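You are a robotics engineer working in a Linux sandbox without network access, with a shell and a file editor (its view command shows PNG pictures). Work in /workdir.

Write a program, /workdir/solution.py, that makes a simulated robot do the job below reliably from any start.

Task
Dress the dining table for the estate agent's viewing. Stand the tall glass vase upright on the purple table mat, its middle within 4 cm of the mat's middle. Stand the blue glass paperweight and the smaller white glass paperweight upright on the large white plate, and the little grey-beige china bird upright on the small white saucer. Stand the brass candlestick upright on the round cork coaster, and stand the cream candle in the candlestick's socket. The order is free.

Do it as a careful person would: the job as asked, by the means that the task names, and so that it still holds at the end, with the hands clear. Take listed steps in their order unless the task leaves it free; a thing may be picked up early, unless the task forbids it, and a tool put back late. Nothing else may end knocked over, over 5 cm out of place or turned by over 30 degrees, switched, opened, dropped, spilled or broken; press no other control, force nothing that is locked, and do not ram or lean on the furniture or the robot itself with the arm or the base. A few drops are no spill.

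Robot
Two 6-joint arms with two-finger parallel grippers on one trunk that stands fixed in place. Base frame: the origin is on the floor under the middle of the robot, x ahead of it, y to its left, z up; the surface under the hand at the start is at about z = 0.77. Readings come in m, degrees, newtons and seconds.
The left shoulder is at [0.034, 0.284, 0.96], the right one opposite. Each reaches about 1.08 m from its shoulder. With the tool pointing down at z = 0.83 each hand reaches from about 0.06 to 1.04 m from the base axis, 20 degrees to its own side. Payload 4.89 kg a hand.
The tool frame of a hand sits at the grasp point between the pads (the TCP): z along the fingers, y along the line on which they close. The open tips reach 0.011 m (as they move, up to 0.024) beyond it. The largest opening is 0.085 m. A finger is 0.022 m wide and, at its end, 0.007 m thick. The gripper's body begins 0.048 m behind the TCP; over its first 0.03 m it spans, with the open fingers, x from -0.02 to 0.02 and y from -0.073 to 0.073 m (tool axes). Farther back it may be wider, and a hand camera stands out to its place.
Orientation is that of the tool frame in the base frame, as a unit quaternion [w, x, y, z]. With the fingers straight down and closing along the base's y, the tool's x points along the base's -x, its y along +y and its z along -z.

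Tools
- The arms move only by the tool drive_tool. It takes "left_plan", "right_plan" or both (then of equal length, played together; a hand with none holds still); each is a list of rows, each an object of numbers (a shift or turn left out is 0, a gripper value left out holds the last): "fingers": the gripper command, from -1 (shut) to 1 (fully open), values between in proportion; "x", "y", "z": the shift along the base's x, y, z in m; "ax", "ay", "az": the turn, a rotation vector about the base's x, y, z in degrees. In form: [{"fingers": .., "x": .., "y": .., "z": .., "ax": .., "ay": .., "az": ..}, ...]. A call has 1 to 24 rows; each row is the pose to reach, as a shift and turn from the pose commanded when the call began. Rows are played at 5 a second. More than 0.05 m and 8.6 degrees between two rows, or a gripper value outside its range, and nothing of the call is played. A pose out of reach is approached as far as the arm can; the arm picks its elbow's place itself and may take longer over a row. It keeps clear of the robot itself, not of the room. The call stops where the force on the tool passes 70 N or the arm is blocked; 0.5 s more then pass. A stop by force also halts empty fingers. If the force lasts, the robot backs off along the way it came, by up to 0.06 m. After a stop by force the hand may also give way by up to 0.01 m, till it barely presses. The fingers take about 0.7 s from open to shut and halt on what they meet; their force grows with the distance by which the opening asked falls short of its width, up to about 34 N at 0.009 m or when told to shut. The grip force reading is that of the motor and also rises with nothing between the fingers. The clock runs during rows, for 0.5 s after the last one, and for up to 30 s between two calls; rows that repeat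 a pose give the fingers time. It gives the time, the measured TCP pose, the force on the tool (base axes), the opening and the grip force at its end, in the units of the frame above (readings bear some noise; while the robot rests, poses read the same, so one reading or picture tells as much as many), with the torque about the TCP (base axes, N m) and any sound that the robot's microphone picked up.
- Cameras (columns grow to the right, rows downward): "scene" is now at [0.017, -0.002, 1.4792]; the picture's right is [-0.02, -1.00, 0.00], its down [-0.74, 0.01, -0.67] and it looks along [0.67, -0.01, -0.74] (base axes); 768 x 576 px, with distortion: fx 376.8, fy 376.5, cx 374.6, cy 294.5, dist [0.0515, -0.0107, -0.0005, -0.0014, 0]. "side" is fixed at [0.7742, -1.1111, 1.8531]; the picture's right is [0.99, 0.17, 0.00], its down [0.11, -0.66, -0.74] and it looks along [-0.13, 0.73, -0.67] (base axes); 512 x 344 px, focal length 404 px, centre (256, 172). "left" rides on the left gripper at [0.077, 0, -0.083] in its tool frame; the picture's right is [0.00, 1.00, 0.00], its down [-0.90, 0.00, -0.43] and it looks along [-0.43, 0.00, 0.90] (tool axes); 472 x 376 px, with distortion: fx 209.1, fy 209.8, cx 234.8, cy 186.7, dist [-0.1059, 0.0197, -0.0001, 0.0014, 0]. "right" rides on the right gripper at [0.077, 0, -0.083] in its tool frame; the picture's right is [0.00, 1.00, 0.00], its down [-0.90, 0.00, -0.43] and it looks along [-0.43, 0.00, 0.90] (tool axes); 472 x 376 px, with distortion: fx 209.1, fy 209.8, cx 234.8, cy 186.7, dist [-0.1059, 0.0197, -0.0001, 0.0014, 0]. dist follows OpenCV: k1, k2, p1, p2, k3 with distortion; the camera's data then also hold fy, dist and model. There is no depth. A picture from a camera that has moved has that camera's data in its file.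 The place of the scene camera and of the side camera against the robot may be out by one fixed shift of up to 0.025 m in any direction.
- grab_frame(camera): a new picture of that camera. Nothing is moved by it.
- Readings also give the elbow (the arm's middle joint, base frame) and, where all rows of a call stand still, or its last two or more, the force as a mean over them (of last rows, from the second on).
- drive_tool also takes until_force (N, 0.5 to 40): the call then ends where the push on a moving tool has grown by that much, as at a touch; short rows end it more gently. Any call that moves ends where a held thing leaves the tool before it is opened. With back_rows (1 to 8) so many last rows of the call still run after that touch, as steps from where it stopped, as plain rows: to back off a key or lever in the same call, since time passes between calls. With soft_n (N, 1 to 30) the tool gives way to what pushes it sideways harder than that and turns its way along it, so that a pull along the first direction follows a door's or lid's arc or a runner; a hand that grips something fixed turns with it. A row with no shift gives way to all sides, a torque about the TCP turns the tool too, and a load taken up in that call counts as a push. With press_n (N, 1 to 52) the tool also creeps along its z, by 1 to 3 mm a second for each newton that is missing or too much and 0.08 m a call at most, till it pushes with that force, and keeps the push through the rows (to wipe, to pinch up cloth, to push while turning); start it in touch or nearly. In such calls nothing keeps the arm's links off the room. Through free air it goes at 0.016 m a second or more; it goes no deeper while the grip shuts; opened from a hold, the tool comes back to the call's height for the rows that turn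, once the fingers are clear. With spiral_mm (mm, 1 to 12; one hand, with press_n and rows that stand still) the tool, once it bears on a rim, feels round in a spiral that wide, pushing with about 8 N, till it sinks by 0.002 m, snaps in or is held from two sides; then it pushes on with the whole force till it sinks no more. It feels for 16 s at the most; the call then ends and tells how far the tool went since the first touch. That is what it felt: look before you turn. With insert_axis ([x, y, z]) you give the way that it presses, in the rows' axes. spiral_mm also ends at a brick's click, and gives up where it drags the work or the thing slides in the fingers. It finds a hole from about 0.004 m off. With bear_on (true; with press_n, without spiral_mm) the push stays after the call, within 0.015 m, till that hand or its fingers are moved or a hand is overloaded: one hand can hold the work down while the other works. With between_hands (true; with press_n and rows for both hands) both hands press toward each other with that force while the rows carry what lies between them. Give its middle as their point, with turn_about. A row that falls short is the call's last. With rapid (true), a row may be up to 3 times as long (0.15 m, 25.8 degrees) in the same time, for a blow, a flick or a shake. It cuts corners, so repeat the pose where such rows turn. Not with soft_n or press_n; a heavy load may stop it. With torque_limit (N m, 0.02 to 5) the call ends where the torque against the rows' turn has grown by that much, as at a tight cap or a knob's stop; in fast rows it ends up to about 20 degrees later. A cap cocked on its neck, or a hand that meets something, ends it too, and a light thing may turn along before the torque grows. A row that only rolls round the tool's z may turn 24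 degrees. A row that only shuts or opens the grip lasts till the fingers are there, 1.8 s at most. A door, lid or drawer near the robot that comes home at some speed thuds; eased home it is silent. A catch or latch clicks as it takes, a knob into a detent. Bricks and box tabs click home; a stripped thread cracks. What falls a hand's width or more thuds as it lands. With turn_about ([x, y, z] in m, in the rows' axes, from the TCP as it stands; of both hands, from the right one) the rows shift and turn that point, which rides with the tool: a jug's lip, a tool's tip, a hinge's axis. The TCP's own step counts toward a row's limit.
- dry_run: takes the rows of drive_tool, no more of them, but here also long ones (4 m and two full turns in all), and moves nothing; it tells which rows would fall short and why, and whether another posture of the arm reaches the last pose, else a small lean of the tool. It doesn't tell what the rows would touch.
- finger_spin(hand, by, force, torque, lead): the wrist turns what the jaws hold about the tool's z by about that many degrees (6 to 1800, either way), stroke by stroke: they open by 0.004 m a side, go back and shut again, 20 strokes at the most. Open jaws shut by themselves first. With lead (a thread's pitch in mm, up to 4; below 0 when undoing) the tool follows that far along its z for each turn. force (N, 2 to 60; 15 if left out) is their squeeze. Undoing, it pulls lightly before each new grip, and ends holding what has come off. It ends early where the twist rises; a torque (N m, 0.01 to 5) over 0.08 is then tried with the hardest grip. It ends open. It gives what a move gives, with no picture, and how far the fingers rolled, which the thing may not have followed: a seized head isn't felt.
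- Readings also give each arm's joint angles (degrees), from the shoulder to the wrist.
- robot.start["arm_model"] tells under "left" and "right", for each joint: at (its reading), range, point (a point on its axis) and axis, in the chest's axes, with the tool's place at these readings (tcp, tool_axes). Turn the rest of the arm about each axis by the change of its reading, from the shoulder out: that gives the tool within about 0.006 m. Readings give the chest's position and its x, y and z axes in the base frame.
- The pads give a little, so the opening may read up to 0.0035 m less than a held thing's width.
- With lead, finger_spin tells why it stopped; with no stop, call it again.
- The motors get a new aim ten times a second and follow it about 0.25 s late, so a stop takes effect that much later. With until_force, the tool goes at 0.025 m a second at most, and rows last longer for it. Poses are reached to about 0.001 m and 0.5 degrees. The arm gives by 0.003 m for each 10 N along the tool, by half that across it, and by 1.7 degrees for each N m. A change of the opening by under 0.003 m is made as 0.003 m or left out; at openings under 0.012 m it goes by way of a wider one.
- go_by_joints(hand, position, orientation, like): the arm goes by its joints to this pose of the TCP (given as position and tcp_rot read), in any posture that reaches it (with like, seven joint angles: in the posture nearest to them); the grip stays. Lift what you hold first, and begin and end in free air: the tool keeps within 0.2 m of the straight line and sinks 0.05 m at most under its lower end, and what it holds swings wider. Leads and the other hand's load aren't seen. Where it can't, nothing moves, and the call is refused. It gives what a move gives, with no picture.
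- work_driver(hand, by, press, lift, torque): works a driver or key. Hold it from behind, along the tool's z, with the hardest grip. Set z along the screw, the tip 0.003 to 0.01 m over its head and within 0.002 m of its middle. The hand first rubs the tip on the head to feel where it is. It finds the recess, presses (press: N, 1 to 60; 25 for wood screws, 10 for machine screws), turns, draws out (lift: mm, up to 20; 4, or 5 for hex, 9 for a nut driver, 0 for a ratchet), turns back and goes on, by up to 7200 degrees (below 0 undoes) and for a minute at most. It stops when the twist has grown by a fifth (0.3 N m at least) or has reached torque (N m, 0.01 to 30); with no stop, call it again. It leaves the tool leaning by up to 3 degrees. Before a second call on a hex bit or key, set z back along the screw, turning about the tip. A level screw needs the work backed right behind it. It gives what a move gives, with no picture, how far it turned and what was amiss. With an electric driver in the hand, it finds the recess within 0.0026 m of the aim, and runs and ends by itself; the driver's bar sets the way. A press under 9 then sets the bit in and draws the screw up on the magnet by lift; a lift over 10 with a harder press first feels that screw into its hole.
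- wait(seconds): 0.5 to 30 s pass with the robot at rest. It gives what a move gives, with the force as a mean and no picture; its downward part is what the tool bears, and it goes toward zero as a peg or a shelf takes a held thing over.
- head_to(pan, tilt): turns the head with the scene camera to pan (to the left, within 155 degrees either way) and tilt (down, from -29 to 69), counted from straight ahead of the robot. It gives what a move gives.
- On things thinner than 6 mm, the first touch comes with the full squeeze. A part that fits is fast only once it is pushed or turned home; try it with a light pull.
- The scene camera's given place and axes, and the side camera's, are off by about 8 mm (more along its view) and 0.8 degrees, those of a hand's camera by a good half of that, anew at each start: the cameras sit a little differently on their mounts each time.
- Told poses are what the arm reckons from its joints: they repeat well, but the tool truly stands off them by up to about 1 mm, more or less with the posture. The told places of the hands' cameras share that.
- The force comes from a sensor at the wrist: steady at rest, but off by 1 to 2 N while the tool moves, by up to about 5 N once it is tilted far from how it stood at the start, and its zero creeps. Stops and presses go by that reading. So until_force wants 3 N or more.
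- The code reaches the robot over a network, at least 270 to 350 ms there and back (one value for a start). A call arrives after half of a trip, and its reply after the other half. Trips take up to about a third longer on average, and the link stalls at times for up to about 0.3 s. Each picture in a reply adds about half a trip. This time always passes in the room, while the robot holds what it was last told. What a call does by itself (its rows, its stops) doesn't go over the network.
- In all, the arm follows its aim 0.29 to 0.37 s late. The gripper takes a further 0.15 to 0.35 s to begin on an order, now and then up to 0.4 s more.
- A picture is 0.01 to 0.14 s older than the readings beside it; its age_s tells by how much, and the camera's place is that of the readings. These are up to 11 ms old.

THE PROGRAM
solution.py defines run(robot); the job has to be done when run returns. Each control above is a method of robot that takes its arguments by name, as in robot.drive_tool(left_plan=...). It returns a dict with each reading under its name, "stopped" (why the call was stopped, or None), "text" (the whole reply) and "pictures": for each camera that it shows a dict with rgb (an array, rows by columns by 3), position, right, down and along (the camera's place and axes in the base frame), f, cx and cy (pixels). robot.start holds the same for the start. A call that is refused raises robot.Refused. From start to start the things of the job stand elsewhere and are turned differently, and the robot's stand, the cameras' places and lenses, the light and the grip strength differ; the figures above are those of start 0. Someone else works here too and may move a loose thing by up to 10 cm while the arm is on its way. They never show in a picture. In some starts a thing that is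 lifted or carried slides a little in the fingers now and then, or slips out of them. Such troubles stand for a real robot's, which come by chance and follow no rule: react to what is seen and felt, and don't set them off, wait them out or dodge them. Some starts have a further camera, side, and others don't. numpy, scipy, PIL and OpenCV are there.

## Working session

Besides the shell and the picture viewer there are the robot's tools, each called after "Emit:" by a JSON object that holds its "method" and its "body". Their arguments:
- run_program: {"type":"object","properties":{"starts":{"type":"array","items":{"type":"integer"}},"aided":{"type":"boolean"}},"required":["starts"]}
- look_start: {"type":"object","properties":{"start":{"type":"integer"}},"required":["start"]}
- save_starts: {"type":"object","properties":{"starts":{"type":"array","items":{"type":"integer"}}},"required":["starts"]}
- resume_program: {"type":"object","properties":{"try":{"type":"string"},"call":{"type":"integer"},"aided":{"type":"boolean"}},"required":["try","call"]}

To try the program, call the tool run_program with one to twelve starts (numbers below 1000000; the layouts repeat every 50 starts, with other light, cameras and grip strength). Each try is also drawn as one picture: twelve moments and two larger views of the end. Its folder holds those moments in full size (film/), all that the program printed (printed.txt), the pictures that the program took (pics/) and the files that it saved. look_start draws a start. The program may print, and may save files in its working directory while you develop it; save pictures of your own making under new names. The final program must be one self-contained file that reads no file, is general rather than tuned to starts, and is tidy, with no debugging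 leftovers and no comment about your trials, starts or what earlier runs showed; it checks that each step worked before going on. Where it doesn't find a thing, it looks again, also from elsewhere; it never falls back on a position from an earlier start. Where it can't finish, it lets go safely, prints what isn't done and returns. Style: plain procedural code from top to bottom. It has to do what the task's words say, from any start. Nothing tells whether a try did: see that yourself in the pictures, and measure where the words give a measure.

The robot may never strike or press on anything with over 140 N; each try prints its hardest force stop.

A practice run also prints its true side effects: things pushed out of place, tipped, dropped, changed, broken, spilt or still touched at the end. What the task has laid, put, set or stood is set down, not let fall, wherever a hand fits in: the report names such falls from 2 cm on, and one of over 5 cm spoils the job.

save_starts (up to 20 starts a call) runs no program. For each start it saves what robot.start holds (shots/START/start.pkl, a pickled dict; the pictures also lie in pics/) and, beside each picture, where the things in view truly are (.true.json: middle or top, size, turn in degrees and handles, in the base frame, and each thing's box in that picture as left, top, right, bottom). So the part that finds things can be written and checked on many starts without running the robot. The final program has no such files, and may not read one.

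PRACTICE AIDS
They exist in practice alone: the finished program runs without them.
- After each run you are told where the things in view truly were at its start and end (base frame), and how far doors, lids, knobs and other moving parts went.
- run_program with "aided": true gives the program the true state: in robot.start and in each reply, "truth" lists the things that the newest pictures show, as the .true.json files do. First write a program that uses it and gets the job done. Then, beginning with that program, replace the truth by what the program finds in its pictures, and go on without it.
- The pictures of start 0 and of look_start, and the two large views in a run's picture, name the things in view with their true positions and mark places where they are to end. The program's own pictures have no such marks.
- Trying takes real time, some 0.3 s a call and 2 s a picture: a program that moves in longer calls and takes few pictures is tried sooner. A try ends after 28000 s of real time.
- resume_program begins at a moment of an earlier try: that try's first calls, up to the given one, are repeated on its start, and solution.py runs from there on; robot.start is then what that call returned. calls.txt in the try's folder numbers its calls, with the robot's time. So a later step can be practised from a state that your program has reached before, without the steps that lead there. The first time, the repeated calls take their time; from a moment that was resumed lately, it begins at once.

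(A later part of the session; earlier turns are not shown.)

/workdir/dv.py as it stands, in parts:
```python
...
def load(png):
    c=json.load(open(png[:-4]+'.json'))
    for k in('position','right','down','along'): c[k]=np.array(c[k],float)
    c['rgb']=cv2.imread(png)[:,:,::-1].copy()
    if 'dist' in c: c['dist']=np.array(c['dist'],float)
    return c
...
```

```bash
cd /workdir; grep -v '^left\|^right\|^chest\|^head' $(ls -d runs/* | tail -1)/printed.txt | head -45
```

```text
===== 15 43 80 0.057 0.01
above    [ 0.768 -0.009  0.939] 25.0 0 0.77 | z1.1385 y0.0459 F[0.2, 0.3, 3.3] w0.0304 | z1.1385 y-0.0656 F[-1.3, -1.4, 0.8] w0.0304 
down     [ 0.768 -0.009  0.939] 25.0 0 0.77 | z1.0979 y0.0471 F[0.1, 0.5, 3.3] w0.0304 | z1.0970 y-0.0646 F[-1.1, -1.1, 1.3] w0.0304 
grip     [ 0.765 -0.009  0.939] 27.0 0 0.77 | z1.0988 y0.0448 F[1.4, -7.7, 5.8] w0.0093 | z1.0974 y-0.0631 F[-3.0, 4.1, 1.7] w0.0083 
lift     [ 0.765 -0.009  0.958] 27.0 0 0.788 | z1.1172 y0.0462 F[2.9, -12.6, -4.4] w0.0093 | z1.1167 y-0.0622 F[-3.9, 12.2, -8.4] w0.0083 
carry    [ 0.845 -0.011  0.963] 27.0 1 0.793 | z1.1226 y0.0448 F[3.1, -16.9, -4.0] w0.0096 | z1.1221 y-0.0633 F[-5.3, 15.9, -10.1] w0.009 
carry    [ 0.766 -0.011  0.964] 27.0 1 0.794 | z1.1238 y0.0448 F[1.8, -23.5, -3.2] w0.0096 | z1.1233 y-0.0636 F[-3.1, 22.5, -9.3] w0.009 
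set      [ 0.767 -0.011  0.94 ] 27.0 1 0.769 | z1.0996 y0.0444 F[3.1, -2.5, 5.4] w0.009 | z1.0993 y-0.0639 F[-2.8, -0.1, 1.0] w0.0083 stopped in row 12 (left hand): the force on the tool changed
open     [ 0.769 -0.013  0.939] 27.0 0 0.77 | z1.0995 y0.0438 F[0.6, -0.2, 3.3] w0.0304 | z1.0996 y-0.0631 F[-1.1, -1.7, 1.0] w0.0301 
up       [ 0.769 -0.013  0.939] 27.0 0 0.77 | z1.1380 y0.0480 F[0.1, 0.0, 2.8] w0.0304 | z1.1381 y-0.0658 F[-1.9, -1.1, 1.2] w0.0301 
===== 18 43 74 0.057 0.012
above    [ 0.769 -0.013  0.939] 27.0 0 0.77 | z1.1367 y0.0421 F[0.2, 0.4, 3.4] w0.0304 | z1.1364 y-0.0673 F[-2.1, -1.4, 1.6] w0.0301 
down     [ 0.769 -0.013  0.939] 27.0 0 0.77 | z1.0957 y0.0415 F[0.2, -0.1, 3.1] w0.0304 | z1.0958 y-0.0678 F[-1.6, -1.5, 2.1] w0.0301 
grip     [ 0.769 -0.013  0.939] 28.0 0 0.77 | z1.0962 y0.0403 F[-0.2, -4.6, 5.1] w0.0115 | z1.0959 y-0.0654 F[-0.4, 5.7, 2.2] w0.0093 
lift     [ 0.771 -0.014  0.957] 28.0 0 0.788 | z1.1148 y0.0397 F[-2.1, -11.0, -5.4] w0.0115 | z1.1143 y-0.0664 F[2.4, 9.7, -8.2] w0.009 
carry    [ 0.854 -0.014  0.963] 28.0 2 0.791 | z1.1206 y0.0398 F[-3.1, -13.9, -4.3] w0.0112 | z1.1206 y-0.0665 F[1.3, 13.2, -8.4] w0.0099 
carry    [ 0.775 -0.014  0.963] 28.0 2 0.791 | z1.1215 y0.0403 F[-2.4, -18.0, -4.3] w0.0112 | z1.1213 y-0.0665 F[1.0, 17.5, -7.7] w0.0099 
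set      [ 0.775 -0.014  0.941] 28.0 3 0.769 | z1.0996 y0.0405 F[1.7, -1.5, 4.3] w0.0093 | z1.0997 y-0.0665 F[-0.6, 0.4, 1.9] w0.009 stopped in row 11 (left hand): the force on the tool changed
open     [ 0.783 -0.015  0.939] 28.0 0 0.77 | z1.0996 y0.0409 F[0.4, 0.3, 3.5] w0.0301 | z1.0997 y-0.0670 F[-1.5, -0.6, 1.0] w0.0304 
up       [ 0.783 -0.015  0.939] 28.0 0 0.77 | z1.1363 y0.0419 F[0.7, 0.0, 2.9] w0.0301 | z1.1359 y-0.0669 F[-1.6, -1.0, 0.8] w0.0304 
===== 13 43 84 0.057 0.007
above    [ 0.783 -0.015  0.939] 28.0 0 0.77 | z1.1407 y0.0416 F[-0.4, 0.3, 2.9] w0.0301 | z1.1412 y-0.0723 F[-2.4, -1.1, 1.4] w0.0304 
down     [ 0.783 -0.015  0.939] 28.0 0 0.77 | z1.1012 y0.0415 F[-0.1, 0.9, 3.8] w0.0301 | z1.1006 y-0.0710 F[-1.7, -1.2, 0.8] w0.0304 
grip     [ 0.779 -0.015  0.939] 24.0 0 0.77 | z1.1016 y0.0396 F[2.1, -4.8, 4.8] w0.0083 | z1.1008 y-0.0701 F[-2.7, 1.0, 2.5] w0.008 
lift     [ 0.779 -0.016  0.958] 24.0 0 0.789 | z1.1204 y0.0400 F[0.8, -9.5, -4.3] w0.0083 | z1.1201 y-0.0701 F[-2.8, 7.7, -8.6] w0.008 
carry    [ 0.858 -0.015  0.963] 24.0 0 0.793 | z1.1253 y0.0404 F[1.5, -13.3, -4.4] w0.0083 | z1.1249 y-0.0698 F[-4.0, 11.9, -8.0] w0.008 
carry    [ 0.78  -0.017  0.964] 24.0 1 0.794 | z1.1262 y0.0402 F[2.7, -18.2, -3.9] w0.0083 | z1.1267 y-0.0700 F[-3.2, 17.7, -9.8] w0.008 
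set      [ 0.781 -0.017  0.94 ] 24.0 1 0.77 | z1.1025 y0.0394 F[1.1, -1.7, 4.5] w0.0083 | z1.1023 y-0.0708 F[-0.5, -1.0, 3.1] w0.008 stopped in row 12 (right hand): the force on the tool change
open     [ 0.783 -0.018  0.939] 24.0 0 0.77 | z1.1025 y0.0395 F[0.0, 0.2, 3.1] w0.0301 | z1.1023 y-0.0708 F[-1.8, -1.0, 1.1] w0.0294 
up       [ 0.783 -0.018  0.939] 24.0 0 0.77 | z1.1413 y0.0418 F[0.3, 0.6, 2.5] w0.0301 | z1.1410 y-0.0715 F[-1.3, -1.2, 1.1] w0.0294 
===== squeeze
above    [ 0.783 -0.018  0.939] 24.0 0 0.77 | z1.1807 y0.0913 F[-0.1, 0.5, 4.2] w0.0 | z1.1818 y-0.1271 F[-2.7, -1.4, 1.4] w0.0 
beside   [ 0.783 -0.018  0.939] 24.0 0 0.77 | z1.0821 y0.0767 F[-0.1, 0.8, 4.4] w0.0 | z1.0811 y-0.1125 F[-2.7, -2.0, 1.8] w0.0 
gap0.003 [ 0.783 -0.018  0.939] 24.0 0 0.77 | z1.0816 y0.0647 F[0.7, 1.3, 3.7] w0.0 | z1.0813 y-0.1007 F[-2.2, -1.9, 1.0] w0.0 
gap0.0   [ 0.783 -0.018  0.939] 24.0 0 0.77 | z1.0801 y0.0618 F[0.3, 1.7, 4.0] w0.0 | z1.0814 y-0.0975 F[-2.9, -4.6, 2.6] w0.0 
gap-0.003 [ 0.783 -0.018  0.939] 24.0 0 0.77 | z1.0805 y0.0614 F[-1.3, 12.7, 0.9] w0.0 | z1.0815 y-0.0973 F[-3.2, -13.3, 1.6] w0.0 
gap-0.006 [ 0.783 -0.018  0.939] 24.0 0 0.77 | z1.0808 y0.0612 F[0.0, 27.8, 0.4] w0.0 | z1.0816 y-0.0973 F[-4.6, -28.1, 2.5] w0.0 
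press    [ 0.784 -0.018  0.939] 23.0 0 0.77 | z1.0806 y0.0614 F[-0.1, 30.3, -0.5] w0.0 | z1.0816 y-0.0972 F[-3.4, -30.5, 2.6] w0.0 
time_s: 73.0
lift     [ 0.784 -0.016  0.96 ] 24.0 1 0.79 | z1.1030 y0.0609 F[0.0, 29.6, -4.9] w0.0 | z1.1021 y-0.0974 F[-2.5, -30.5, -6.9] w0.0 
snap scene  []
carry    [ 0.864 -0.015  0.96 ] 24.0 1 0.789 | z1.1029 y0.0607 F[0.0, 27.9, -4.4] w0.0 | z1.1012 y-0.0978 F[-3.2, -28.9, -6.7] w0.0 
carry    [ 0.784 -0.014  0.96 ] 24.0 2 0.789 | z1.1035 y0.0609 F[-0.2, 30.7, -5.2] w0.0 | z1.1011 y-0.0976 F[-1.5, -31.9, -7.1] w0.0 
set      [ 0.783 -0.015  0.94 ] 24.0 1 0.77 | z1.0827 y0.0622 F[-0.9, 4.0, 4.0] w0.0 | z1.0816 y-0.0965 F[-3.2, -3.1, 1.1] w0.0 stopped in row 9 (right hand): the force on the tool changed
open     [ 0.783 -0.013  0.939] 23.0 0 0.77 | z1.0811 y0.0755 F[0.3, 0.0, 4.2] w0.0 | z1.0815 y-0.1131 F[-2.0, -1.3, 0.8] w0.0 
```

```bash
cd /workdir; cat > src/a_head.py <<'E'
"""Dress the dining table: vase, paperweights, bird, candlestick and candle."""
import cv2
import numpy as np
from scipy import ndimage
from scipy.optimize import least_squares
from scipy.spatial.transform import Rotation

TABLE = 0.77
SEAT = 0.776              # top of the mat and the coaster, floor of the plate and the saucer
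UP = np.array([0.0, 0.0, 1.0])
SIDE = {"left": 1, "right": -1}
FULL_OPENING = 0.085

VASE_RADIUS, VASE_HEIGHT = 0.061, 0.338
STICK_HEIGHT, SOCKET_DEPTH, CUP_RADIUS = 0.139, 0.027, 0.014
CANDLE_LENGTH, CANDLE_RADIUS = 0.196, 0.0105

# The room that a standing thing takes, as upright cylinders: (radius, height).
BULK = {
    "vase": [(VASE_RADIUS, VASE_HEIGHT)],
    "plate": [(0.135, 0.025)],
    "saucer": [(0.075, 0.020)],
    "coaster": [(0.05, 0.006)],
    "mat": [(0.12, 0.006)],
    "blue": [(0.038, 0.055), (0.028, 0.071)],
    "white": [(0.03, 0.046)],
    "bird": [(0.04, 0.053)],
    "stick": [(0.045, 0.014), (0.028, 0.025), (0.02, STICK_HEIGHT)],
    "salt": [(0.022, 0.088)],
    "candle": [(CANDLE_RADIUS, CANDLE_LENGTH)],
}

state = {}                # the robot, its newest readings, where the things are, what is held


class Trouble(Exception):
    """A step did not work and has to be taken up again from a fresh look."""


# ---------------------------------------------------------------- geometry

def unit(v):
    return v / np.linalg.norm(v, axis=-1, keepdims=True)


def turn(axis, degrees):
    return Rotation.from_rotvec(np.asarray(axis, float) * degrees, degrees=True).as_matrix()


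def heading(degrees):
    return np.array([np.cos(np.radians(degrees)), np.sin(np.radians(degrees)), 0.0])


def bearing(v):
    return np.degrees(np.arctan2(v[1], v[0]))


def angle_between(rot_a, rot_b):
    return np.degrees(Rotation.from_matrix(rot_b @ rot_a.T).magnitude())


def aim(yaw=0.0, tilt=0.0):
    """Tool axes with the fingers swung up from straight down by tilt, toward the heading yaw."""
    return turn(UP, yaw) @ turn([0, 1, 0], -tilt) @ np.diag([-1.0, 1.0, -1.0])


def flat(v):
    return float(np.hypot(v[0], v[1]))


def at_height(p, z):
    return np.array([p[0], p[1], z])

E
cat > src/b_arm.py <<'E'

# ---------------------------------------------------------------- arm model and clearance

def arm_base(hand):
    return np.array([0.06, 0.42 * SIDE[hand], 0.96])


def tip_reach(width):
    """How far the fingertips stand beyond the TCP at this opening."""
    return np.sqrt(0.0575 ** 2 - (width / 2 - 0.0055) ** 2) - 0.033


def posture(hand, places, rots):
    """Elbow-up solution for tool poses: slack to the joint limits (degrees), roll joint, link points."""
    side, base = SIDE[hand], arm_base(hand)
    upper, fore, offset = 0.425, 0.392, 0.134
    along = rots[:, :, 2]
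    wrist3 = places - 0.242 * along
    rho = np.hypot(*(wrist3 - base)[:, :2].T)
    pan = np.arctan2(*(wrist3 - base)[:, 1::-1].T) + side * np.arcsin(np.minimum(1, offset / rho))
    out = np.stack([np.cos(pan), np.sin(pan), 0 * pan], 1)
    across = np.cross(UP, out)
    link = unit(np.cross(along, across) + 1e-9)
    wrist2 = wrist3 - 0.1 * link
    u, v = np.sum((wrist2 - base) * out, 1), wrist2[:, 2] - base[2]
    span = np.hypot(u, v)
    bend = np.arccos(np.clip((span ** 2 - upper ** 2 - fore ** 2) / (2 * upper * fore), -1, 1))
    lean = np.arctan2(u, v) - np.arctan2(fore * np.sin(bend), upper + fore * np.cos(bend))
    pitch = np.degrees(np.arctan2(link[:, 2], np.sum(link * out, 1)) + lean + bend)
    swing = np.degrees(np.arccos(np.clip(np.sum(along * across, 1), -1, 1)))
    roll = np.degrees(np.arctan2(-np.sum(rots[:, :, 1] * link, 1), -np.sum(rots[:, :, 0] * link, 1)))
    slack = np.min([(0.808 - span) * 400, (rho - 0.2) * 400, 150 - np.degrees(bend), 250 - pitch, pitch - 30,
                    65 - np.abs(swing - 90), 172 - np.abs(roll)], 0)
    wrist1 = wrist2 + 0.127 * side * across
    elbow = base + upper * (np.sin(lean)[:, None] * out + np.cos(lean)[:, None] * UP)
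    return slack, roll, (wrist3, wrist2, wrist1, elbow)


def body(hand, places, rots, width, load=()):
    """Spheres that cover the hand, its load and the arm: slack, roll, centres and radii."""
    slack, roll, (wrist3, wrist2, wrist1, elbow) = posture(hand, places, rots)
    tip = tip_reach(width)
    tool = [(0, s * y, z, r) for s in (1, -1) for y, z, r in (
        (width / 2 + 0.001, tip - 0.008, 0.011), (width / 2 + 0.012, tip - 0.034, 0.017),
        (0.044 + 0.15 * width, -0.055, 0.02))]
    tool += [(0, 0, -0.072, 0.028), (0.077, 0, -0.088, 0.025), (0.05, 0, -0.11, 0.025)]
    tool += [(0, 0, -z, 0.045) for z in (0.11, 0.15, 0.19, 0.23, 0.265)]
    tool = np.array(tool + list(load))
    centres = [places[:, None] + np.einsum("nij,mj->nmi", rots, tool[:, :3])]
    for a, b, shares in ((wrist3, wrist2, (0.5, 1.0)), (wrist2, wrist1, (0.35, 0.7, 1.1)),
                         (wrist1, elbow, np.linspace(0.12, 1, 8))):
        centres.append(a[:, None] + np.array(shares)[:, None] * (b - a)[:, None])
    centres = np.concatenate(centres, 1)
    radii = np.r_[tool[:, 3], np.full(centres.shape[1] - len(tool), 0.052)]
    over_table = np.ones(len(radii), bool)
    over_table[[0, 1, 3, 4]] = False
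    over_table[len(tool) - len(load):len(tool)] = False
    return slack, roll, centres, radii, over_table


def cylinders(skip=()):
    """The things on the table as rows of x, y, radius and top height."""
    rows = [(9.0, 9.0, 0.0, TABLE)]
    for name, thing in state["things"].items():
        if name in skip:
            continue
        x, y, z = thing["foot"]
        if thing.get("lying"):
            length = BULK[name][-1][1]
            radius = BULK[name][0][0]
            for s in np.arange(0, length + 0.005, 0.014):
                rows.append((*(thing["foot"] + s * thing["axis"])[:2], radius, TABLE + 2 * radius))
        else:
            rows += [(x, y, radius, z + height) for radius, height in BULK[name]]
    return np.array(rows)


def clearance(hand, places, rots, width, load=(), skip=(), other_arm=True):
    """Slack to the joint limits and the free distance (m) at each of the tool poses."""
    slack, roll, centres, radii, over_table = body(hand, places, rots, width, load)
    things = cylinders(skip)
    aside = np.linalg.norm(centres[:, :, None, :2] - things[:, :2], axis=3) - things[:, 2]
    above = centres[:, :, None, 2] - things[:, 3]
    gap = np.where((aside > 0) & (above > 0), np.hypot(aside, above), np.maximum(aside, above))
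    free = (gap.min(2) - radii).min(1)
    free = np.minimum(free, (centres[:, over_table, 2] - TABLE - radii[over_table]).min(1))
    if other_arm:
        other = "left" if hand == "right" else "right"
        p, rot = pose(other)
        _, _, theirs, their_radii, _ = body(other, p[None], rot[None], opening(other), load_of(other))
        apart = np.linalg.norm(centres[:, :, None] - theirs[0], axis=3) - radii[:, None] - their_radii
        free = np.minimum(free, apart.min((1, 2)))
    return slack, roll, free


# ---------------------------------------------------------------- moving

def command(name, **arguments):
    reply = getattr(state["robot"], name)(**arguments)
    state["now"].update(reply)
    return reply


def pose(hand):
    w, x, y, z = state["now"][hand + "_tcp_rot"]
    return np.array(state["now"][hand + "_position"], float), Rotation.from_quat([x, y, z, w]).as_matrix()


def opening(hand):
    return state["now"][hand + "_gripper_width"]


def force(hand):
    return np.array(state["now"][hand + "_contact_force"], float)


def load_of(hand):
    return state["load"].get(hand, ())


def fingers(width):
    return float(np.clip(2 * width / FULL_OPENING - 1, -1, 1))


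def sample(stops, step, step_degrees, count=None):
    """Tool poses along straight legs through the stops, the first stop left out."""
    places, rots = [], []
    for (p, rot), (q, rot_to) in zip(stops, stops[1:]):
        swing = Rotation.from_matrix(rot_to @ rot.T).as_rotvec()
        size = max(np.linalg.norm(q - p) / step, np.degrees(np.linalg.norm(swing)) / step_degrees)
        n = count or int(np.ceil(size - 0.02))
        for share in np.arange(1, n + 1) / max(n, 1):
            places.append(p + share * (q - p))
            rots.append(Rotation.from_rotvec(share * swing).as_matrix() @ rot)
    if not places:
        places, rots = [stops[-1][0]], [stops[-1][1]]
    return np.array(places), np.array(rots)


def play(tracks, width=None, **options):
    """Drive one or both hands through equally long tracks of poses; returns why it stopped, or None."""
    origin = {hand: pose(hand) for hand in tracks}
    length = len(next(iter(tracks.values()))[0])
    per_call = int(np.ceil(length / np.ceil(length / 24)))
    for first in range(0, length, per_call):
        plans = {}
        for hand, (places, rots) in tracks.items():
            p, rot = origin[hand]
            rows = []
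            for q, rot_to in zip(places[first:first + per_call], rots[first:first + per_call]):
                swing = Rotation.from_matrix(rot_to @ rot.T).as_rotvec(degrees=True)
                rows.append(dict(zip(("x", "y", "z", "ax", "ay", "az"), map(float, np.r_[q - p, swing]))))
                origin[hand] = q, rot_to
            if width is not None:
                rows[0]["fingers"] = fingers(width)
            plans[hand + "_plan"] = rows
        stopped = command("drive_tool", **plans, **options)["stopped"]
        if stopped:
            return stopped
    return None


def go(hand, place, rot=None, step=0.03, width=None, **options):
    """Move in a straight line to a pose."""
    start = pose(hand)
    goal = (np.asarray(place, float), start[1] if rot is None else rot)
    return play({hand: sample([start, goal], step, 7)}, width, **options)


def go_both(goals, step=0.04, width=None, **options):
    legs = {hand: [pose(hand), goal] for hand, goal in goals.items()}
    count = max(len(sample(leg, step, 7)[0]) for leg in legs.values())
    return play({hand: sample(leg, step, 7, count) for hand, leg in legs.items()}, width, **options)


def shift(hands, by, step, **options):
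    """Move one or both hands by the same vector, which leaves their hold on each other as it is."""
    return go_both({hand: (pose(hand)[0] + by, pose(hand)[1]) for hand in hands}, step, **options)


def set_jaws(hands, width):
    command("drive_tool", **{hand + "_plan": [{"fingers": fingers(width)}] for hand in hands})


def routes(hand, start, goal):
    """Ways from one tool pose to another, the short and low ones first."""
    (p, rot), (q, rot_to) = start, goal
    base = arm_base(hand)
    yield [start, goal]
    half = Rotation.from_rotvec(Rotation.from_matrix(rot_to @ rot.T).as_rotvec() / 2).as_matrix() @ rot
    for rise in (0.0, 0.02, 0.04, 0.07, 0.11, 0.16, 0.24, 0.34):
        z = max(p[2], q[2]) + rise
        for draw_in in (0.0, 0.12):
            a, b = (at_height(e, z) - draw_in * unit(at_height(e - base, 0)) for e in (p, q))
            yield [start, (a, rot), (b, rot_to), goal]
            for share in (0.85, 0.65):
                via = at_height(base + share * ((p + q) / 2 - base), z)
                yield [start, (a, rot), (via, half), (b, rot_to), goal]
            via = np.array([0.55, 0.36 * SIDE[hand], z])
            yield [start, (a, rot), (via, aim(0, 20)), (b, rot_to), goal]


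def travel(hand, place, rot, width=None, margin=0.03, skip=(), step=0.04):
    """Take the hand, with what it holds, to a pose by a way that keeps clear of everything."""
    start, goal = pose(hand), (np.asarray(place, float), rot)
    span = max(opening(hand), width or 0)
    ends = np.array([start[0], goal[0]]), np.array([start[1], goal[1]])
    end_slack, _, end_free = clearance(hand, *ends, span, load_of(hand), skip)
    best, best_excess = None, -np.inf
    for stops in routes(hand, start, goal):
        places, rots = sample(stops, 0.015, 5)
        slack, roll, free = clearance(hand, places, rots, span, load_of(hand), skip)
        if slack.min() < min(0, end_slack.min() - 0.5) or np.abs(np.diff(roll)).max(initial=0) > 60:
            continue
        from_ends = np.linalg.norm(places[:, None] - ends[0], axis=2)
        wanted = np.minimum(margin, (end_free - 0.003 + 0.3 * from_ends).min(1))
        excess = (free - wanted).min()
        if excess > best_excess:
            best, best_excess = stops, excess
        if excess >= 0:
            break
    if best_excess < -0.6 * margin:
        raise Trouble(f"no clear way for the {hand} hand")
    stopped = play({hand: sample(best, step, 7)}, width)
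    if stopped or np.linalg.norm(pose(hand)[0] - goal[0]) > 0.015:
        raise Trouble(f"the {hand} hand was held up: {stopped}")


def park_pose(hand):
    return np.array([0.42, 0.52 * SIDE[hand], 1.18]), aim(0, 10)


def park(hand):
    if np.linalg.norm(pose(hand)[0] - park_pose(hand)[0]) > 0.02:
        travel(hand, *park_pose(hand), margin=0.04)

E
cat > src/t_truth.py <<'E'

# ---- aided stand-in for vision
import pickle, time
LOG=[]
NAMES={'vase':'vase','mat':'mat','plate':'plate','bird':'bird','saucer':'saucer','candlestick':'stick','coaster':'coaster','candle':'candle','shaker':'salt'}
def truth_of(r):
    T={}
    for t in r.get('truth',[]):
        n=t['name']
        n=('blue' if t['size'][0]>0.07 else 'white') if n=='glass paperweight' else NAMES.get(n.split()[-1])
        if n: T[n]=t
    return T
def picture(cam,tag=''):
    r=state['robot'].grab_frame(camera=cam)
    state['now']['truth']=r.get('truth',[])
    LOG.append(dict(tag=tag,cam=cam,pic=r['pictures'][cam],truth=truth_of(r),now={k:v for k,v in state['now'].items() if k not in('pictures','text','truth','arm_model')}))
    return r['pictures'][cam]
def locate(name):
    t=truth_of(state['now']).get(name)
    if t is None: return state['things'].get(name)
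    c=np.array(t['centre'])
    old=state['things'].get(name)
    th=dict(foot=at_height(c,t['foot_top_z'][0]),yaw=t['yaw'])
    if name=='candle' and t['tilt']>45:
        ax=heading(t['yaw']-90); th=dict(foot=at_height(c-0.097*ax,TABLE+CANDLE_RADIUS),axis=ax,lying=True)
    state['things'][name]=th
    return th
_command=command
_last={}
def command(name,**a):
    r=_command(name,**a)
    n=state['now']; hs=[h for h in SIDE if h+'_plan' in a]
    ch=[]
    for k,t in truth_of(r).items():
        if k in _last and (np.linalg.norm(np.array(t['centre'])-_last[k]['centre'])>0.0015 or t['tilt']!=_last[k]['tilt']): ch.append(f"{k}{t['centre']} y{t['yaw']:.0f} t{t['tilt']} f{t['foot_top_z'][0]}")
        _last[k]=t
    print(f"{n['time_s']:.1f}",name[:5],*[f"{h[0]}{len(a[h+'_plan'])} {np.round(pose(h)[0],4).tolist()} F{n[h+'_contact_force']} w{opening(h)}" for h in hs],(r['stopped'] or '')[11:75],*ch,[l[:100] for l in r['text'].split('\n') if not l.startswith(('left','right','chest','head','time','stopped'))] or '')
    return r

E
cat > src/t_job.py <<'E'

GRIP={'blue':dict(hand='right',height=0.035,open=0.085,width=0.076,ball=[(0,0.035,0.038)]),
      'white':dict(hand='right',height=0.026,open=0.08,width=0.06,ball=[(0,0.028,0.03)]),
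      'bird':dict(hand='left',height=0.037,open=0.06,width=0.032,ball=[(0,0.026,0.028),(0.022,0.035,0.018),(-0.025,0.03,0.016)]),
      'stick':dict(hand='left',height=0.134,open=0.06,width=0.027,ball=[(0,0.045,0.047),(0,0.1,0.022)])}

def load_spheres(name,thing,p,rot):
    f=heading(thing.get('yaw',0))
    return [(*(rot.T@(thing['foot']+a*f+z*UP-p)),r) for a,z,r in GRIP[name]['ball']]

def plan_grasp(name,goal,target):
    g=GRIP[name]; hand=g['hand']; th=state['things'][name]
    p=th['foot']+g['height']*UP; q=goal+g['height']*UP
    if name=='bird':
        off=0.004*heading(th['yaw']); p=p+off
        cands=[(th['yaw']+k+d,t,abs(d)) for k in(0,180) for d in(-10,0,10) for t in(-30,-20,-10,0,10,20,30)]
    else: cands=[(y,t,0) for y in range(-90,91,10) for t in(0,10,20,30,40)]
    turns=np.arange(-180,180,10); T=np.array([turn(UP,a) for a in turns]); best=(np.inf,None)
    for yaw,tilt,skew in cands:
        rot=aim(yaw,tilt)
        ps=np.array([p-b*rot[:,2] for b in(0,0.03,0.06,0.09)]+[p+0.06*UP])
        sl,ro,fr=clearance(hand,ps,np.repeat(rot[None],5,0),g['open'],skip=(name,))
        if sl.min()<0 or fr.min()<0.002: continue
        rots=T@rot
        s2,r2,f2=np.inf,0,np.inf
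        for qq in (np.repeat(q[None],len(T),0),np.repeat((q+0.05*UP)[None],len(T),0),q-0.08*rots[:,:,2]):
            a,r2,c=clearance(hand,qq,rots,g['open'],skip=(name,target)); s2=np.minimum(s2,a); f2=np.minimum(f2,c)
        cost=abs(tilt)/20+skew/10+np.abs(turns)/120+abs(ro[0])/120+np.abs(r2)/120+np.maximum(0,0.025-fr.min())*200+np.maximum(0,0.025-f2)*200+np.maximum(0,8-np.minimum(s2,sl.min()))/4
        cost[(s2<0)|(f2<0.002)]=np.inf
        k=np.argmin(cost)
        if cost[k]<best[0]: best=(cost[k],(p,rot,rots[k]),(yaw,tilt,turns[k],fr.min(),f2[k]))
    if best[1] is None: raise Trouble('no grasp for '+name)
    print('plan',name,np.round(best[0],2),np.round(best[2],3))
    return best[1]

def goal_of(name):
    target={'blue':'plate','white':'plate','bird':'saucer','stick':'coaster'}[name]
    c=at_height(state['things'][target]['foot'],SEAT)
    u=unit(at_height(c-arm_base('right'),0))
    return c+{'blue':0.04,'white':-0.045}.get(name,0)*u,target

def stand(name):
    g=GRIP[name]; hand=g['hand']
    print('=====',name)
    for _ in range(4):
        p,rot,rot_to=plan_grasp(name,*goal_of(name))
        was=state['things'][name]['foot']
        travel(hand,p-0.09*rot[:,2],rot,width=g['open'])
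        picture(hand,'pick '+name)
        if flat(locate(name)['foot']-was)<0.004: break
        print('MOVED',name)
    go(hand,p-0.045*rot[:,2],rot,step=0.015)
    go(hand,p,rot,step=0.005,until_force=4)
    picture(hand,'at '+name)
    set_jaws([hand],0)
    th=locate(name); state['load'][hand]=load_spheres(name,th,*pose(hand))
    del state['things'][name]
    shift([hand],0.04*UP,0.01)
    picture(hand,'lifted '+name)
    goal,target=goal_of(name)
    q=goal+g['height']*UP
    travel(hand,q+0.04*UP,rot_to,margin=0.015,step=0.025)
    picture(hand,'over '+name)
    locate(target); goal,target=goal_of(name)
    if flat(goal-q)>0.003:
        print('MOVED',target); q=goal+g['height']*UP; travel(hand,q+0.04*UP,rot_to,margin=0.015,step=0.025)
    if not go(hand,q+0.008*UP,rot_to,step=0.005,until_force=4):
        shift([hand],-0.016*UP,0.0015,until_force=3)
    set_jaws([hand],g['open']); state['load'][hand]=()
    go(hand,pose(hand)[0]-0.08*rot_to[:,2],step=0.02)
    picture(hand,'placed '+name); locate(name)

def vase_pinch(foot,tilt,rise=0.0):
    return {h:(foot+0.0565*heading(82*s)+(VASE_HEIGHT-0.009+rise)*UP,aim(-14*s,tilt)) for h,s in SIDE.items()}

def move_vase():
    print('===== vase')
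    mat=at_height(state['things']['mat']['foot'],SEAT)
    for tilt,short in((43,0),(46,0),(46,0.01),(49,0.01),(52,0.01),(52,0.02),(56,0.025)):
        goal=mat-[short,0,0]
        if all(posture(h,p[None],r[None])[0][0]>0 for h,(p,r) in vase_pinch(goal,tilt,0.015).items()): break
    print('tilt',tilt,short)
    v=state['things']['vase']['foot']
    go_both({h:(at_height(v,1.21)+0.14*heading(180-45*s),aim(-35*s,25)) for h,s in SIDE.items()})
    picture('left','vase far');picture('right','vase far')
    v=locate('vase')['foot']
    go_both(vase_pinch(v,tilt,0.06),width=0.03)
    picture('left','vase near');picture('right','vase near')
    v2=locate('vase')['foot']
    if flat(v2-v)>0.003: print('MOVED vase'); v=v2; go_both(vase_pinch(v,tilt,0.06))
    go_both(vase_pinch(v,tilt),step=0.005,until_force=5)
    set_jaws(SIDE,0)
    shift(SIDE,0.028*UP,0.004)
    picture('scene','vase lifted')
    shift(SIDE,at_height(goal-v,0),0.012)
    picture('scene','vase over')
    shift(SIDE,-0.035*UP,0.002,until_force=9)
    set_jaws(SIDE,0.03)
    shift(SIDE,np.array([-0.03,0,0.05]),0.015)
    go_both({h:(np.array([0.66,0.2*s,1.2]),aim(-25*s,30)) for h,s in SIDE.items()},width=0.085)
    picture('left','vase placed')
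    locate('vase')

def candle():
    print('===== candle'); hand='left'; L=0.085; th=45
    for _ in range(4):
        c=state['things']['candle']; best=None
        p=at_height(c['foot']+L*c['axis'],TABLE+0.0265)
        for d in (0,2,-2,4,-4,6,-6,8,-8):
            rot=aim(bearing(c['axis'])+d,-th)
            p=at_height(c['foot']+(L+0.009)*c['axis'],TABLE+0.0268)
            ps=np.array([p-b*rot[:,2] for b in(0,0.04,0.08)]+[p+0.08*UP])
            sl,ro,fr=clearance(hand,ps,np.repeat(rot[None],4,0),0.04,skip=('candle',))
            if sl.min()>0: break
        print('candle plan',d,sl,ro,fr)
        travel(hand,p+0.08*UP,rot,width=0.04)
        picture(hand,'pick candle')
        if flat(locate('candle')['foot']-c['foot'])<0.004: break
        print('MOVED candle')
    go(hand,p+0.03*UP,rot,step=0.015)
    go(hand,p,rot,step=0.004,until_force=4)
    picture(hand,'at candle')
    set_jaws([hand],0)
    p0,r0=pose(hand)
    c=locate('candle'); ax=unit(at_height(c['axis']-r0[:,1]*(c['axis']@r0[:,1]),0))
    foot=r0.T@(c['foot']-p0); foot[1]=0; axis=r0.T@ax
    print('in hand',foot,axis)
    state['load'][hand]=[(*(foot+s*axis),0.012) for s in np.linspace(0.01,0.19,8)]
    del state['things']['candle']
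    shift([hand],0.04*UP,0.01)
    picture(hand,'lifted candle')
    top=state['things']['stick']['foot']+STICK_HEIGHT*UP
    rot=aim(-35,90-th)
    fix=Rotation.align_vectors([UP],[rot@axis])[0].as_matrix(); rot=fix@rot
    travel(hand,top+0.02*UP-rot@foot,rot,margin=0.015,step=0.025)
    picture(hand,'over stick')
    top=locate('stick')['foot']+STICK_HEIGHT*UP
    r2=aim(55,45)
    travel('right',top+0.04*UP-0.075*heading(55),r2,width=0.085,margin=0.02)
    picture('right','over stick')
    go(hand,top+0.005*UP-rot@foot,rot,step=0.005)
    picture('left','near stick');picture('right','near stick')
    st=shift([hand],-0.04*UP,0.002,until_force=4)
    print('DEPTH',(top-pose(hand)[0]-pose(hand)[1]@foot))
    picture('left','in stick');picture('right','in stick')
    if (top-pose(hand)[0]-pose(hand)[1]@foot)[2]>0.02:
        set_jaws([hand],0.05); state['load'][hand]=()
        go(hand,pose(hand)[0]-0.08*rot[:,2],step=0.02)
        locate('candle'); picture('left','placed candle')
        park('right');park('left')

def run(robot):
    state.update(robot=robot,now=dict(robot.start),things={},load={})
    try:
        go_both({h:park_pose(h) for h in SIDE})
        command('head_to',pan=0,tilt=45)
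        picture('left','park');picture('right','park')
        picture('scene','survey')
        for n in BULK: locate(n)
        move_vase()
        park('left')
        stand('blue');stand('white');park('right')
        picture('scene','mid')
        stand('bird');stand('stick')
        candle()
        picture('scene','end')
    except Trouble as e: print('TROUBLE',e)
    finally: pickle.dump(LOG,open('log.pkl','wb'))
E
cat src/a_head.py src/b_arm.py src/t_truth.py src/t_job.py > solution.py; python3 -c "import solution"
```

```text
(no output)
```

Emit:
{"method": "run_program", "body": {"starts": [2], "aided": true}}

```text
start 2: the program ran to its end; ended at 200 s after 106 calls; force stops 0; side effects: dinner candle is still touched; picture: runs/009_start2/film.png
truly, at the start (base frame, m): tall glass vase middle [0.759, -0.075, 0.939], turned -97.0 degrees; table mat middle [0.99, -0.04, 0.773], turned -90.0 degrees; glass paperweight middle [0.626, -0.392, 0.805], turned -143.0 degrees; dinner plate middle [0.892, -0.414, 0.782], turned -176.0 degrees; glass paperweight middle [0.597, -0.175, 0.793], turned 2.0 degrees; china bird middle [0.757, -0.207, 0.796], turned 172.0 degrees; saucer middle [0.922, 0.272, 0.78], turned -155.0 degrees; brass candlestick middle [0.68, 0.339, 0.84], turned 1.0 degrees; coaster middle [0.674, 0.119, 0.773], turned -149.0 degrees; dinner candle middle [0.623, 0.26, 0.78], turned -90.0 degrees; left candlestick's socket top [0.68, 0.339, 0.882], turned 1.0 degrees
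truly, at the end (base frame, m): tall glass vase middle [0.99, -0.038, 0.945], turned -95.0 degrees; table mat middle [0.99, -0.04, 0.773], turned -90.0 degrees; glass paperweight middle [0.933, -0.414, 0.812], turned -143.0 degrees; dinner plate middle [0.892, -0.414, 0.782], turned -176.0 degrees; glass paperweight middle [0.847, -0.414, 0.799], turned 3.0 degrees; china bird middle [0.926, 0.272, 0.802], turned 172.0 degrees; saucer middle [0.922, 0.272, 0.78], turned -155.0 degrees; brass candlestick middle [0.674, 0.118, 0.845], turned 1.0 degrees; coaster middle [0.674, 0.119, 0.773], turned -149.0 degrees; dinner candle middle [0.675, 0.118, 1.012], turned 48.0 degrees; left candlestick's socket top [0.674, 0.118, 0.887], turned 1.0 degrees; salt shaker middle [0.7, 0.45, 0.814], turned -90.0 degrees
hanged by as much as w bird[0.927, 0.272, 0.803] y172 t0 f0.776 
133.3 drive l1 [0.9219, 0.2727, 0.8131] F[1.1, 1.6, -1.2] w0.0595  
135.1 drive l4 [0.8949, 0.2762, 0.8882] F[1.1, 1.6, -1.6] w0.0595  
===== stick
plan stick 0.16 [-10.      0.      0.      0.098   0.136]
139.1 drive l7 [0.6803, 0.3381, 0.9938] F[0.8, 0.0, -0.8] w0.0595  
141.3 drive l3 [0.6798, 0.3394, 0.9494] F[0.2, 0.8, 0.0] w0.0595  
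144.3 drive l10 [0.68, 0.3396, 0.9036] F[0.8, -0.2, -0.3] w0.0595  
147.0 drive l1 [0.6799, 0.3394, 0.9036] F[0.5, -0.9, -0.2] w0.0275  
148.8 drive l4 [0.6796, 0.3394, 0.9435] F[-0.1, 1.1, -4.0] w0.0275  stick[0.68, 0.339, 0.88] y1 t0 f0.81 
152.2 drive l9 [0.6741, 0.1186, 0.9501] F[1.2, -0.5, -4.3] w0.0275  stick[0.674, 0.118, 0.886] y1 t0 f0.816 
155.3 drive l7 [0.6746, 0.1197, 0.9177] F[0.3, 0.2, -3.9] w0.0275  stick[0.675, 0.119, 0.854] y1 t1 f0.784 
158.1 drive l11 [0.674, 0.1192, 0.9099] F[1.4, -0.9, -2.7] w0.0275 row 9 (left hand): the force on the tool changed by as much as w stick[0.674, 0.119, 0.846] y1 t0 f0.776 
159.7 drive l1 [0.6741, 0.1193, 0.91] F[1.0, -0.9, -0.6] w0.06  
161.6 drive l4 [0.674, 0.1193, 0.9894] F[0.4, 0.8, -1.0] w0.06  
===== candle
candle plan 6 [0.70206238 1.34528289 2.085511   0.70206238] [-171.29793762 -170.65471711 -169.914489   -171.29793762] [0.04569087 0.07397514 0.10225942 0.08006531]
166.0 drive l14 [0.6463, 0.2012, 0.9902] F[-0.2, 0.0, -0.5] w0.04  
169.6 drive l13 [0.6256, 0.2596, 0.8775] F[0.4, 0.8, -1.7] w0.04  
172.1 drive l4 [0.6264, 0.2606, 0.8264] F[0.6, 1.0, -1.6] w0.04  
174.7 drive l8 [0.6267, 0.2601, 0.7966] F[0.7, 1.3, -1.7] w0.04  
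177.1 drive l1 [0.6267, 0.26, 0.7966] F[0.5, 1.4, -1.0] w0.0208  
in hand [0.05430612 0.         0.07757816] [-7.04398912e-01  3.70375413e-09 -7.09804320e-01]
178.9 drive l4 [0.626, 0.26, 0.8369] F[1.1, 0.7, -3.6] w0.0208  candle[0.622, 0.26, 0.821] y-84 t90 f0.809 
183.5 drive l15 [0.6371, 0.2174, 1.0281] F[0.3, 1.4, -2.7] w0.0208  candle[0.634, 0.206, 1.016] y-48 t70 f0.97 
187.6 drive l15 [0.6609, 0.1268, 1.0277] F[1.5, 2.8, -5.0] w0.0208  candle[0.674, 0.118, 1.032] y48 t0 f0.935 
192.6 drive r17 [0.6309, 0.0564, 0.9552] F[0.5, 1.6, -1.9] w0.0853  
194.8 drive l3 [0.6611, 0.1266, 1.0141] F[0.5, 1.6, -4.2] w0.0208  candle[0.675, 0.118, 1.019] y48 t0 f0.922 
198.1 drive l20 [0.661, 0.1266, 1.0073] F[1.4, 2.5, -3.4] w0.0208 row 6 (left hand): the force on the tool changed by as much as w candle[0.675, 0.118, 1.012] y48 t0 f0.915 
DEPTH [-0.00020458  0.00096322  0.00098296]
```

```bash
cd /workdir; cut -c1-230 $(ls -d runs/* | tail -1)/printed.txt
```

```text
3.1 drive l10 [0.4196, 0.5203, 1.1797] F[0.4, 0.1, -0.8] w0.0853 r10 [0.4202, -0.5202, 1.1804] F[0.0, 0.4, -0.6] w0.0853  
4.7 head_  
===== vase
tilt 46 0.01
10.2 drive l14 [0.6596, 0.0231, 1.2101] F[1.0, 1.0, -2.9] w0.0853 r14 [0.6603, -0.1728, 1.2096] F[0.3, 0.7, -0.9] w0.0853  
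14.0 drive l5 [0.7673, -0.0183, 1.1592] F[1.0, 0.7, -2.8] w0.03 r5 [0.7661, -0.1314, 1.159] F[1.0, 1.7, -2.4] w0.03  
18.9 drive l13 [0.7671, -0.0187, 1.0987] F[1.3, 1.2, -2.8] w0.03 r13 [0.7676, -0.1314, 1.0992] F[0.8, 2.2, -1.6] w0.03  
20.8 drive l1 [0.7662, -0.0202, 1.1002] F[1.3, -3.4, -0.5] w0.01 r1 [0.7678, -0.1295, 1.1001] F[2.9, 8.4, 0.0] w0.0112  
23.2 drive l7 [0.7665, -0.0207, 1.1212] F[-0.7, -2.4, -12.2] w0.0092 r7 [0.7687, -0.1305, 1.1211] F[3.0, 6.6, -10.7] w0.0095  vase[0.761, -0.075, 0.959] y-95 t1 f0.789 
28.7 drive l19 [0.988, 0.014, 1.121] F[-1.6, -0.2, -11.3] w0.0092 r19 [0.9899, -0.0961, 1.1212] F[3.7, 2.9, -10.5] w0.0088  vase[0.984, -0.04, 0.959] y-95 t2 f0.788 
32.9 drive l18 [0.9865, 0.0149, 1.1089] F[-0.4, -0.1, -3.2] w0.0088 r18 [0.9887, -0.0954, 1.1089] F[4.2, 4.0, -0.8] w0.0088 row 13 (right hand): the force on the tool changed by as much as vase[0.983, -0.039, 0.947] y-95 t2 f0.775
34.5 drive l1 [0.9877, 0.0162, 1.109] F[0.8, 1.2, -3.2] w0.0295 r1 [0.9885, -0.0965, 1.1083] F[1.1, 1.9, -2.0] w0.0295  vase[0.99, -0.038, 0.945] y-95 t0 f0.776 
36.3 drive l4 [0.9585, 0.0163, 1.1582] F[1.1, 1.5, -3.2] w0.0295 r4 [0.9582, -0.0961, 1.1579] F[1.1, 1.1, -2.1] w0.0295  
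39.2 drive l9 [0.6594, 0.2001, 1.2] F[1.8, 1.7, -1.8] w0.0848 r9 [0.6603, -0.2003, 1.2005] F[1.0, 1.8, -1.4] w0.0853  
42.8 drive l10 [0.4199, 0.5194, 1.1802] F[0.3, 0.2, -1.2] w0.0848  
===== blue
plan blue 0.02 [-10.      0.      0.      0.07    0.076]
46.7 drive r10 [0.6263, -0.3916, 0.8952] F[-0.1, 0.5, 0.6] w0.0853  
48.9 drive r3 [0.6262, -0.3928, 0.8505] F[0.2, 0.0, 0.0] w0.0853  
51.9 drive r10 [0.6257, -0.392, 0.8046] F[0.5, 0.0, 0.5] w0.0853  
54.8 drive r1 [0.6254, -0.3918, 0.8051] F[-0.2, 0.6, 3.1] w0.0747  
56.6 drive r4 [0.6258, -0.3914, 0.8448] F[0.6, -0.3, -5.7] w0.0747  blue[0.626, -0.392, 0.845] y-143 t0 f0.809 
61.0 drive r14 [0.9323, -0.4137, 0.851] F[0.0, 0.6, -5.5] w0.0747  blue[0.933, -0.414, 0.851] y-144 t0 f0.815 
64.0 drive r7 [0.9321, -0.4142, 0.8189] F[0.7, 0.4, -5.3] w0.0747  blue[0.933, -0.414, 0.819] y-143 t0 f0.783 
66.6 drive r11 [0.9321, -0.4135, 0.8116] F[-0.2, 0.3, -5.1] w0.0747 row 8 (right hand): the force on the tool changed by as much as  blue[0.933, -0.414, 0.812] y-143 t0 f0.776 
68.2 drive r1 [0.9322, -0.4134, 0.8117] F[0.2, 0.3, -0.1] w0.0853  
70.1 drive r4 [0.9321, -0.4137, 0.8907] F[0.3, -0.1, -0.3] w0.0853  
===== white
plan white 0.17 [0.    0.    0.    0.061 0.036]
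74.9 drive r11 [0.5962, -0.1755, 0.8868] F[0.1, 0.6, 0.3] w0.08  
77.3 drive r4 [0.5975, -0.1748, 0.8407] F[0.2, 0.3, 0.1] w0.08  
80.1 drive r9 [0.5973, -0.1746, 0.7962] F[0.5, 0.5, 0.2] w0.0805  
83.3 drive r1 [0.5973, -0.1746, 0.7964] F[0.4, 0.7, 0.2] w0.0595  
85.1 drive r4 [0.5968, -0.1749, 0.8362] F[-0.1, 0.2, -3.0] w0.0595  white[0.597, -0.175, 0.833] y2 t0 f0.81 
89.7 drive r15 [0.8474, -0.4145, 0.8416] F[-0.2, 0.3, -2.2] w0.0595  white[0.847, -0.414, 0.838] y2 t0 f0.815 
92.7 drive r7 [0.8469, -0.4136, 0.8104] F[0.7, 0.2, -2.1] w0.0595  white[0.847, -0.413, 0.807] y3 t0 f0.784 
95.3 drive r11 [0.8471, -0.4137, 0.8028] F[0.3, 0.4, -2.5] w0.0595 row 8 (right hand): the force on the tool changed by as much as  white[0.847, -0.414, 0.799] y3 t0 f0.776 
97.5 drive r1 [0.8472, -0.4138, 0.8029] F[0.1, 0.5, 0.0] w0.0805  
99.3 drive r4 [0.8467, -0.4137, 0.8827] F[0.5, 0.4, -0.7] w0.0805  
103.9 drive r14 [0.42, -0.5198, 1.1798] F[0.7, 1.0, -0.3] w0.0805  
===== bird
plan bird 1.29 [3.52e+02 2.00e+01 0.00e+00 6.80e-02 5.60e-02]
110.1 drive l21 [0.7222, -0.2022, 0.8914] F[0.9, 0.9, -1.0] w0.06  
112.3 drive l3 [0.7381, -0.2044, 0.8499] F[0.4, 0.9, -2.3] w0.06  
115.3 drive l10 [0.7529, -0.2059, 0.8062] F[0.6, 0.9, -1.2] w0.06  
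118.3 drive l1 [0.7528, -0.206, 0.8066] F[0.5, 1.5, -1.5] w0.0312  
120.2 drive l4 [0.7529, -0.206, 0.8468] F[0.9, 0.5, -1.4] w0.0312  bird[0.757, -0.207, 0.837] y173 t0 f0.81 
126.0 drive l21 [0.9221, 0.2716, 0.8531] F[0.9, 0.1, -1.6] w0.0312  bird[0.926, 0.271, 0.843] y173 t0 f0.816 
128.9 drive l7 [0.9225, 0.2725, 0.8203] F[0.8, 0.7, -2.5] w0.0312  bird[0.927, 0.272, 0.81] y172 t0 f0.783 
131.4 drive l11 [0.9227, 0.2725, 0.8128] F[1.0, 1.2, -0.7] w0.0312 row 8 (left hand): the force on the tool changed by as much as w bird[0.927, 0.272, 0.803] y172 t0 f0.776 
133.3 drive l1 [0.9219, 0.2727, 0.8131] F[1.1, 1.6, -1.2] w0.0595  
135.1 drive l4 [0.8949, 0.2762, 0.8882] F[1.1, 1.6, -1.6] w0.0595  
===== stick
plan stick 0.16 [-10.      0.      0.      0.098   0.136]
139.1 drive l7 [0.6803, 0.3381, 0.9938] F[0.8, 0.0, -0.8] w0.0595  
141.3 drive l3 [0.6798, 0.3394, 0.9494] F[0.2, 0.8, 0.0] w0.0595  
144.3 drive l10 [0.68, 0.3396, 0.9036] F[0.8, -0.2, -0.3] w0.0595  
147.0 drive l1 [0.6799, 0.3394, 0.9036] F[0.5, -0.9, -0.2] w0.0275  
148.8 drive l4 [0.6796, 0.3394, 0.9435] F[-0.1, 1.1, -4.0] w0.0275  stick[0.68, 0.339, 0.88] y1 t0 f0.81 
152.2 drive l9 [0.6741, 0.1186, 0.9501] F[1.2, -0.5, -4.3] w0.0275  stick[0.674, 0.118, 0.886] y1 t0 f0.816 
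155.3 drive l7 [0.6746, 0.1197, 0.9177] F[0.3, 0.2, -3.9] w0.0275  stick[0.675, 0.119, 0.854] y1 t1 f0.784 
158.1 drive l11 [0.674, 0.1192, 0.9099] F[1.4, -0.9, -2.7] w0.0275 row 9 (left hand): the force on the tool changed by as much as w stick[0.674, 0.119, 0.846] y1 t0 f0.776 
159.7 drive l1 [0.6741, 0.1193, 0.91] F[1.0, -0.9, -0.6] w0.06  
161.6 drive l4 [0.674, 0.1193, 0.9894] F[0.4, 0.8, -1.0] w0.06  
===== candle
candle plan 6 [0.70206238 1.34528289 2.085511   0.70206238] [-171.29793762 -170.65471711 -169.914489   -171.29793762] [0.04569087 0.07397514 0.10225942 0.08006531]
166.0 drive l14 [0.6463, 0.2012, 0.9902] F[-0.2, 0.0, -0.5] w0.04  
169.6 drive l13 [0.6256, 0.2596, 0.8775] F[0.4, 0.8, -1.7] w0.04  
172.1 drive l4 [0.6264, 0.2606, 0.8264] F[0.6, 1.0, -1.6] w0.04  
174.7 drive l8 [0.6267, 0.2601, 0.7966] F[0.7, 1.3, -1.7] w0.04  
177.1 drive l1 [0.6267, 0.26, 0.7966] F[0.5, 1.4, -1.0] w0.0208  
in hand [0.05430612 0.         0.07757816] [-7.04398912e-01  3.70375413e-09 -7.09804320e-01]
178.9 drive l4 [0.626, 0.26, 0.8369] F[1.1, 0.7, -3.6] w0.0208  candle[0.622, 0.26, 0.821] y-84 t90 f0.809 
183.5 drive l15 [0.6371, 0.2174, 1.0281] F[0.3, 1.4, -2.7] w0.0208  candle[0.634, 0.206, 1.016] y-48 t70 f0.97 
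187.6 drive l15 [0.6609, 0.1268, 1.0277] F[1.5, 2.8, -5.0] w0.0208  candle[0.674, 0.118, 1.032] y48 t0 f0.935 
192.6 drive r17 [0.6309, 0.0564, 0.9552] F[0.5, 1.6, -1.9] w0.0853  
194.8 drive l3 [0.6611, 0.1266, 1.0141] F[0.5, 1.6, -4.2] w0.0208  candle[0.675, 0.118, 1.019] y48 t0 f0.922 
198.1 drive l20 [0.661, 0.1266, 1.0073] F[1.4, 2.5, -3.4] w0.0208 row 6 (left hand): the force on the tool changed by as much as w candle[0.675, 0.118, 1.012] y48 t0 f0.915 
DEPTH [-0.00020458  0.00096322  0.00098296]
```

```bash
cd /workdir; cat > mont.py <<'E'
import sys,pickle,cv2,numpy as np,glob
def mont(ims,cols,path,scale=1):
    h=max(i.shape[0] for i in ims); w=max(i.shape[1] for i in ims)
    ims=[cv2.copyMakeBorder(i,0,h-i.shape[0],0,w-i.shape[1],0) for i in ims]
    while len(ims)%cols: ims.append(ims[0]*0)
    m=np.vstack([np.hstack(ims[i:i+cols]) for i in range(0,len(ims),cols)])
    if scale!=1: m=cv2.resize(m,None,fx=scale,fy=scale,interpolation=cv2.INTER_AREA if scale<1 else cv2.INTER_CUBIC)
    cv2.imwrite(path,m)
def lab(im,t):
    im=np.ascontiguousarray(im); cv2.putText(im,t,(4,14),0,0.5,(0,255,0),1); return im
if __name__=='__main__':
    L=pickle.load(open(glob.glob(f'runs/{sys.argv[1]}*/log.pkl')[0],'rb'))
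    keys=sys.argv[3:]
    ims=[lab(e['pic']['rgb'][:,:,::-1].copy(),f"{i} {e['cam']} {e['tag']}") for i,e in enumerate(L) if any(k==str(i) or (not k.isdigit() and k in e['cam']+' '+e['tag']) for k in keys)]
    mont(ims,int(sys.argv[2]),'viz/a.png')
E
python3 mont.py 009 4 'left park' 'vase far' 'left vase near' 'placed white' 'over blue' 'over bird' 'left over stick' 'pick candle' 'at candle' 'near stick' 'placed bird' 'pick bird' 'pick stick'
```

```text
(no output)
```

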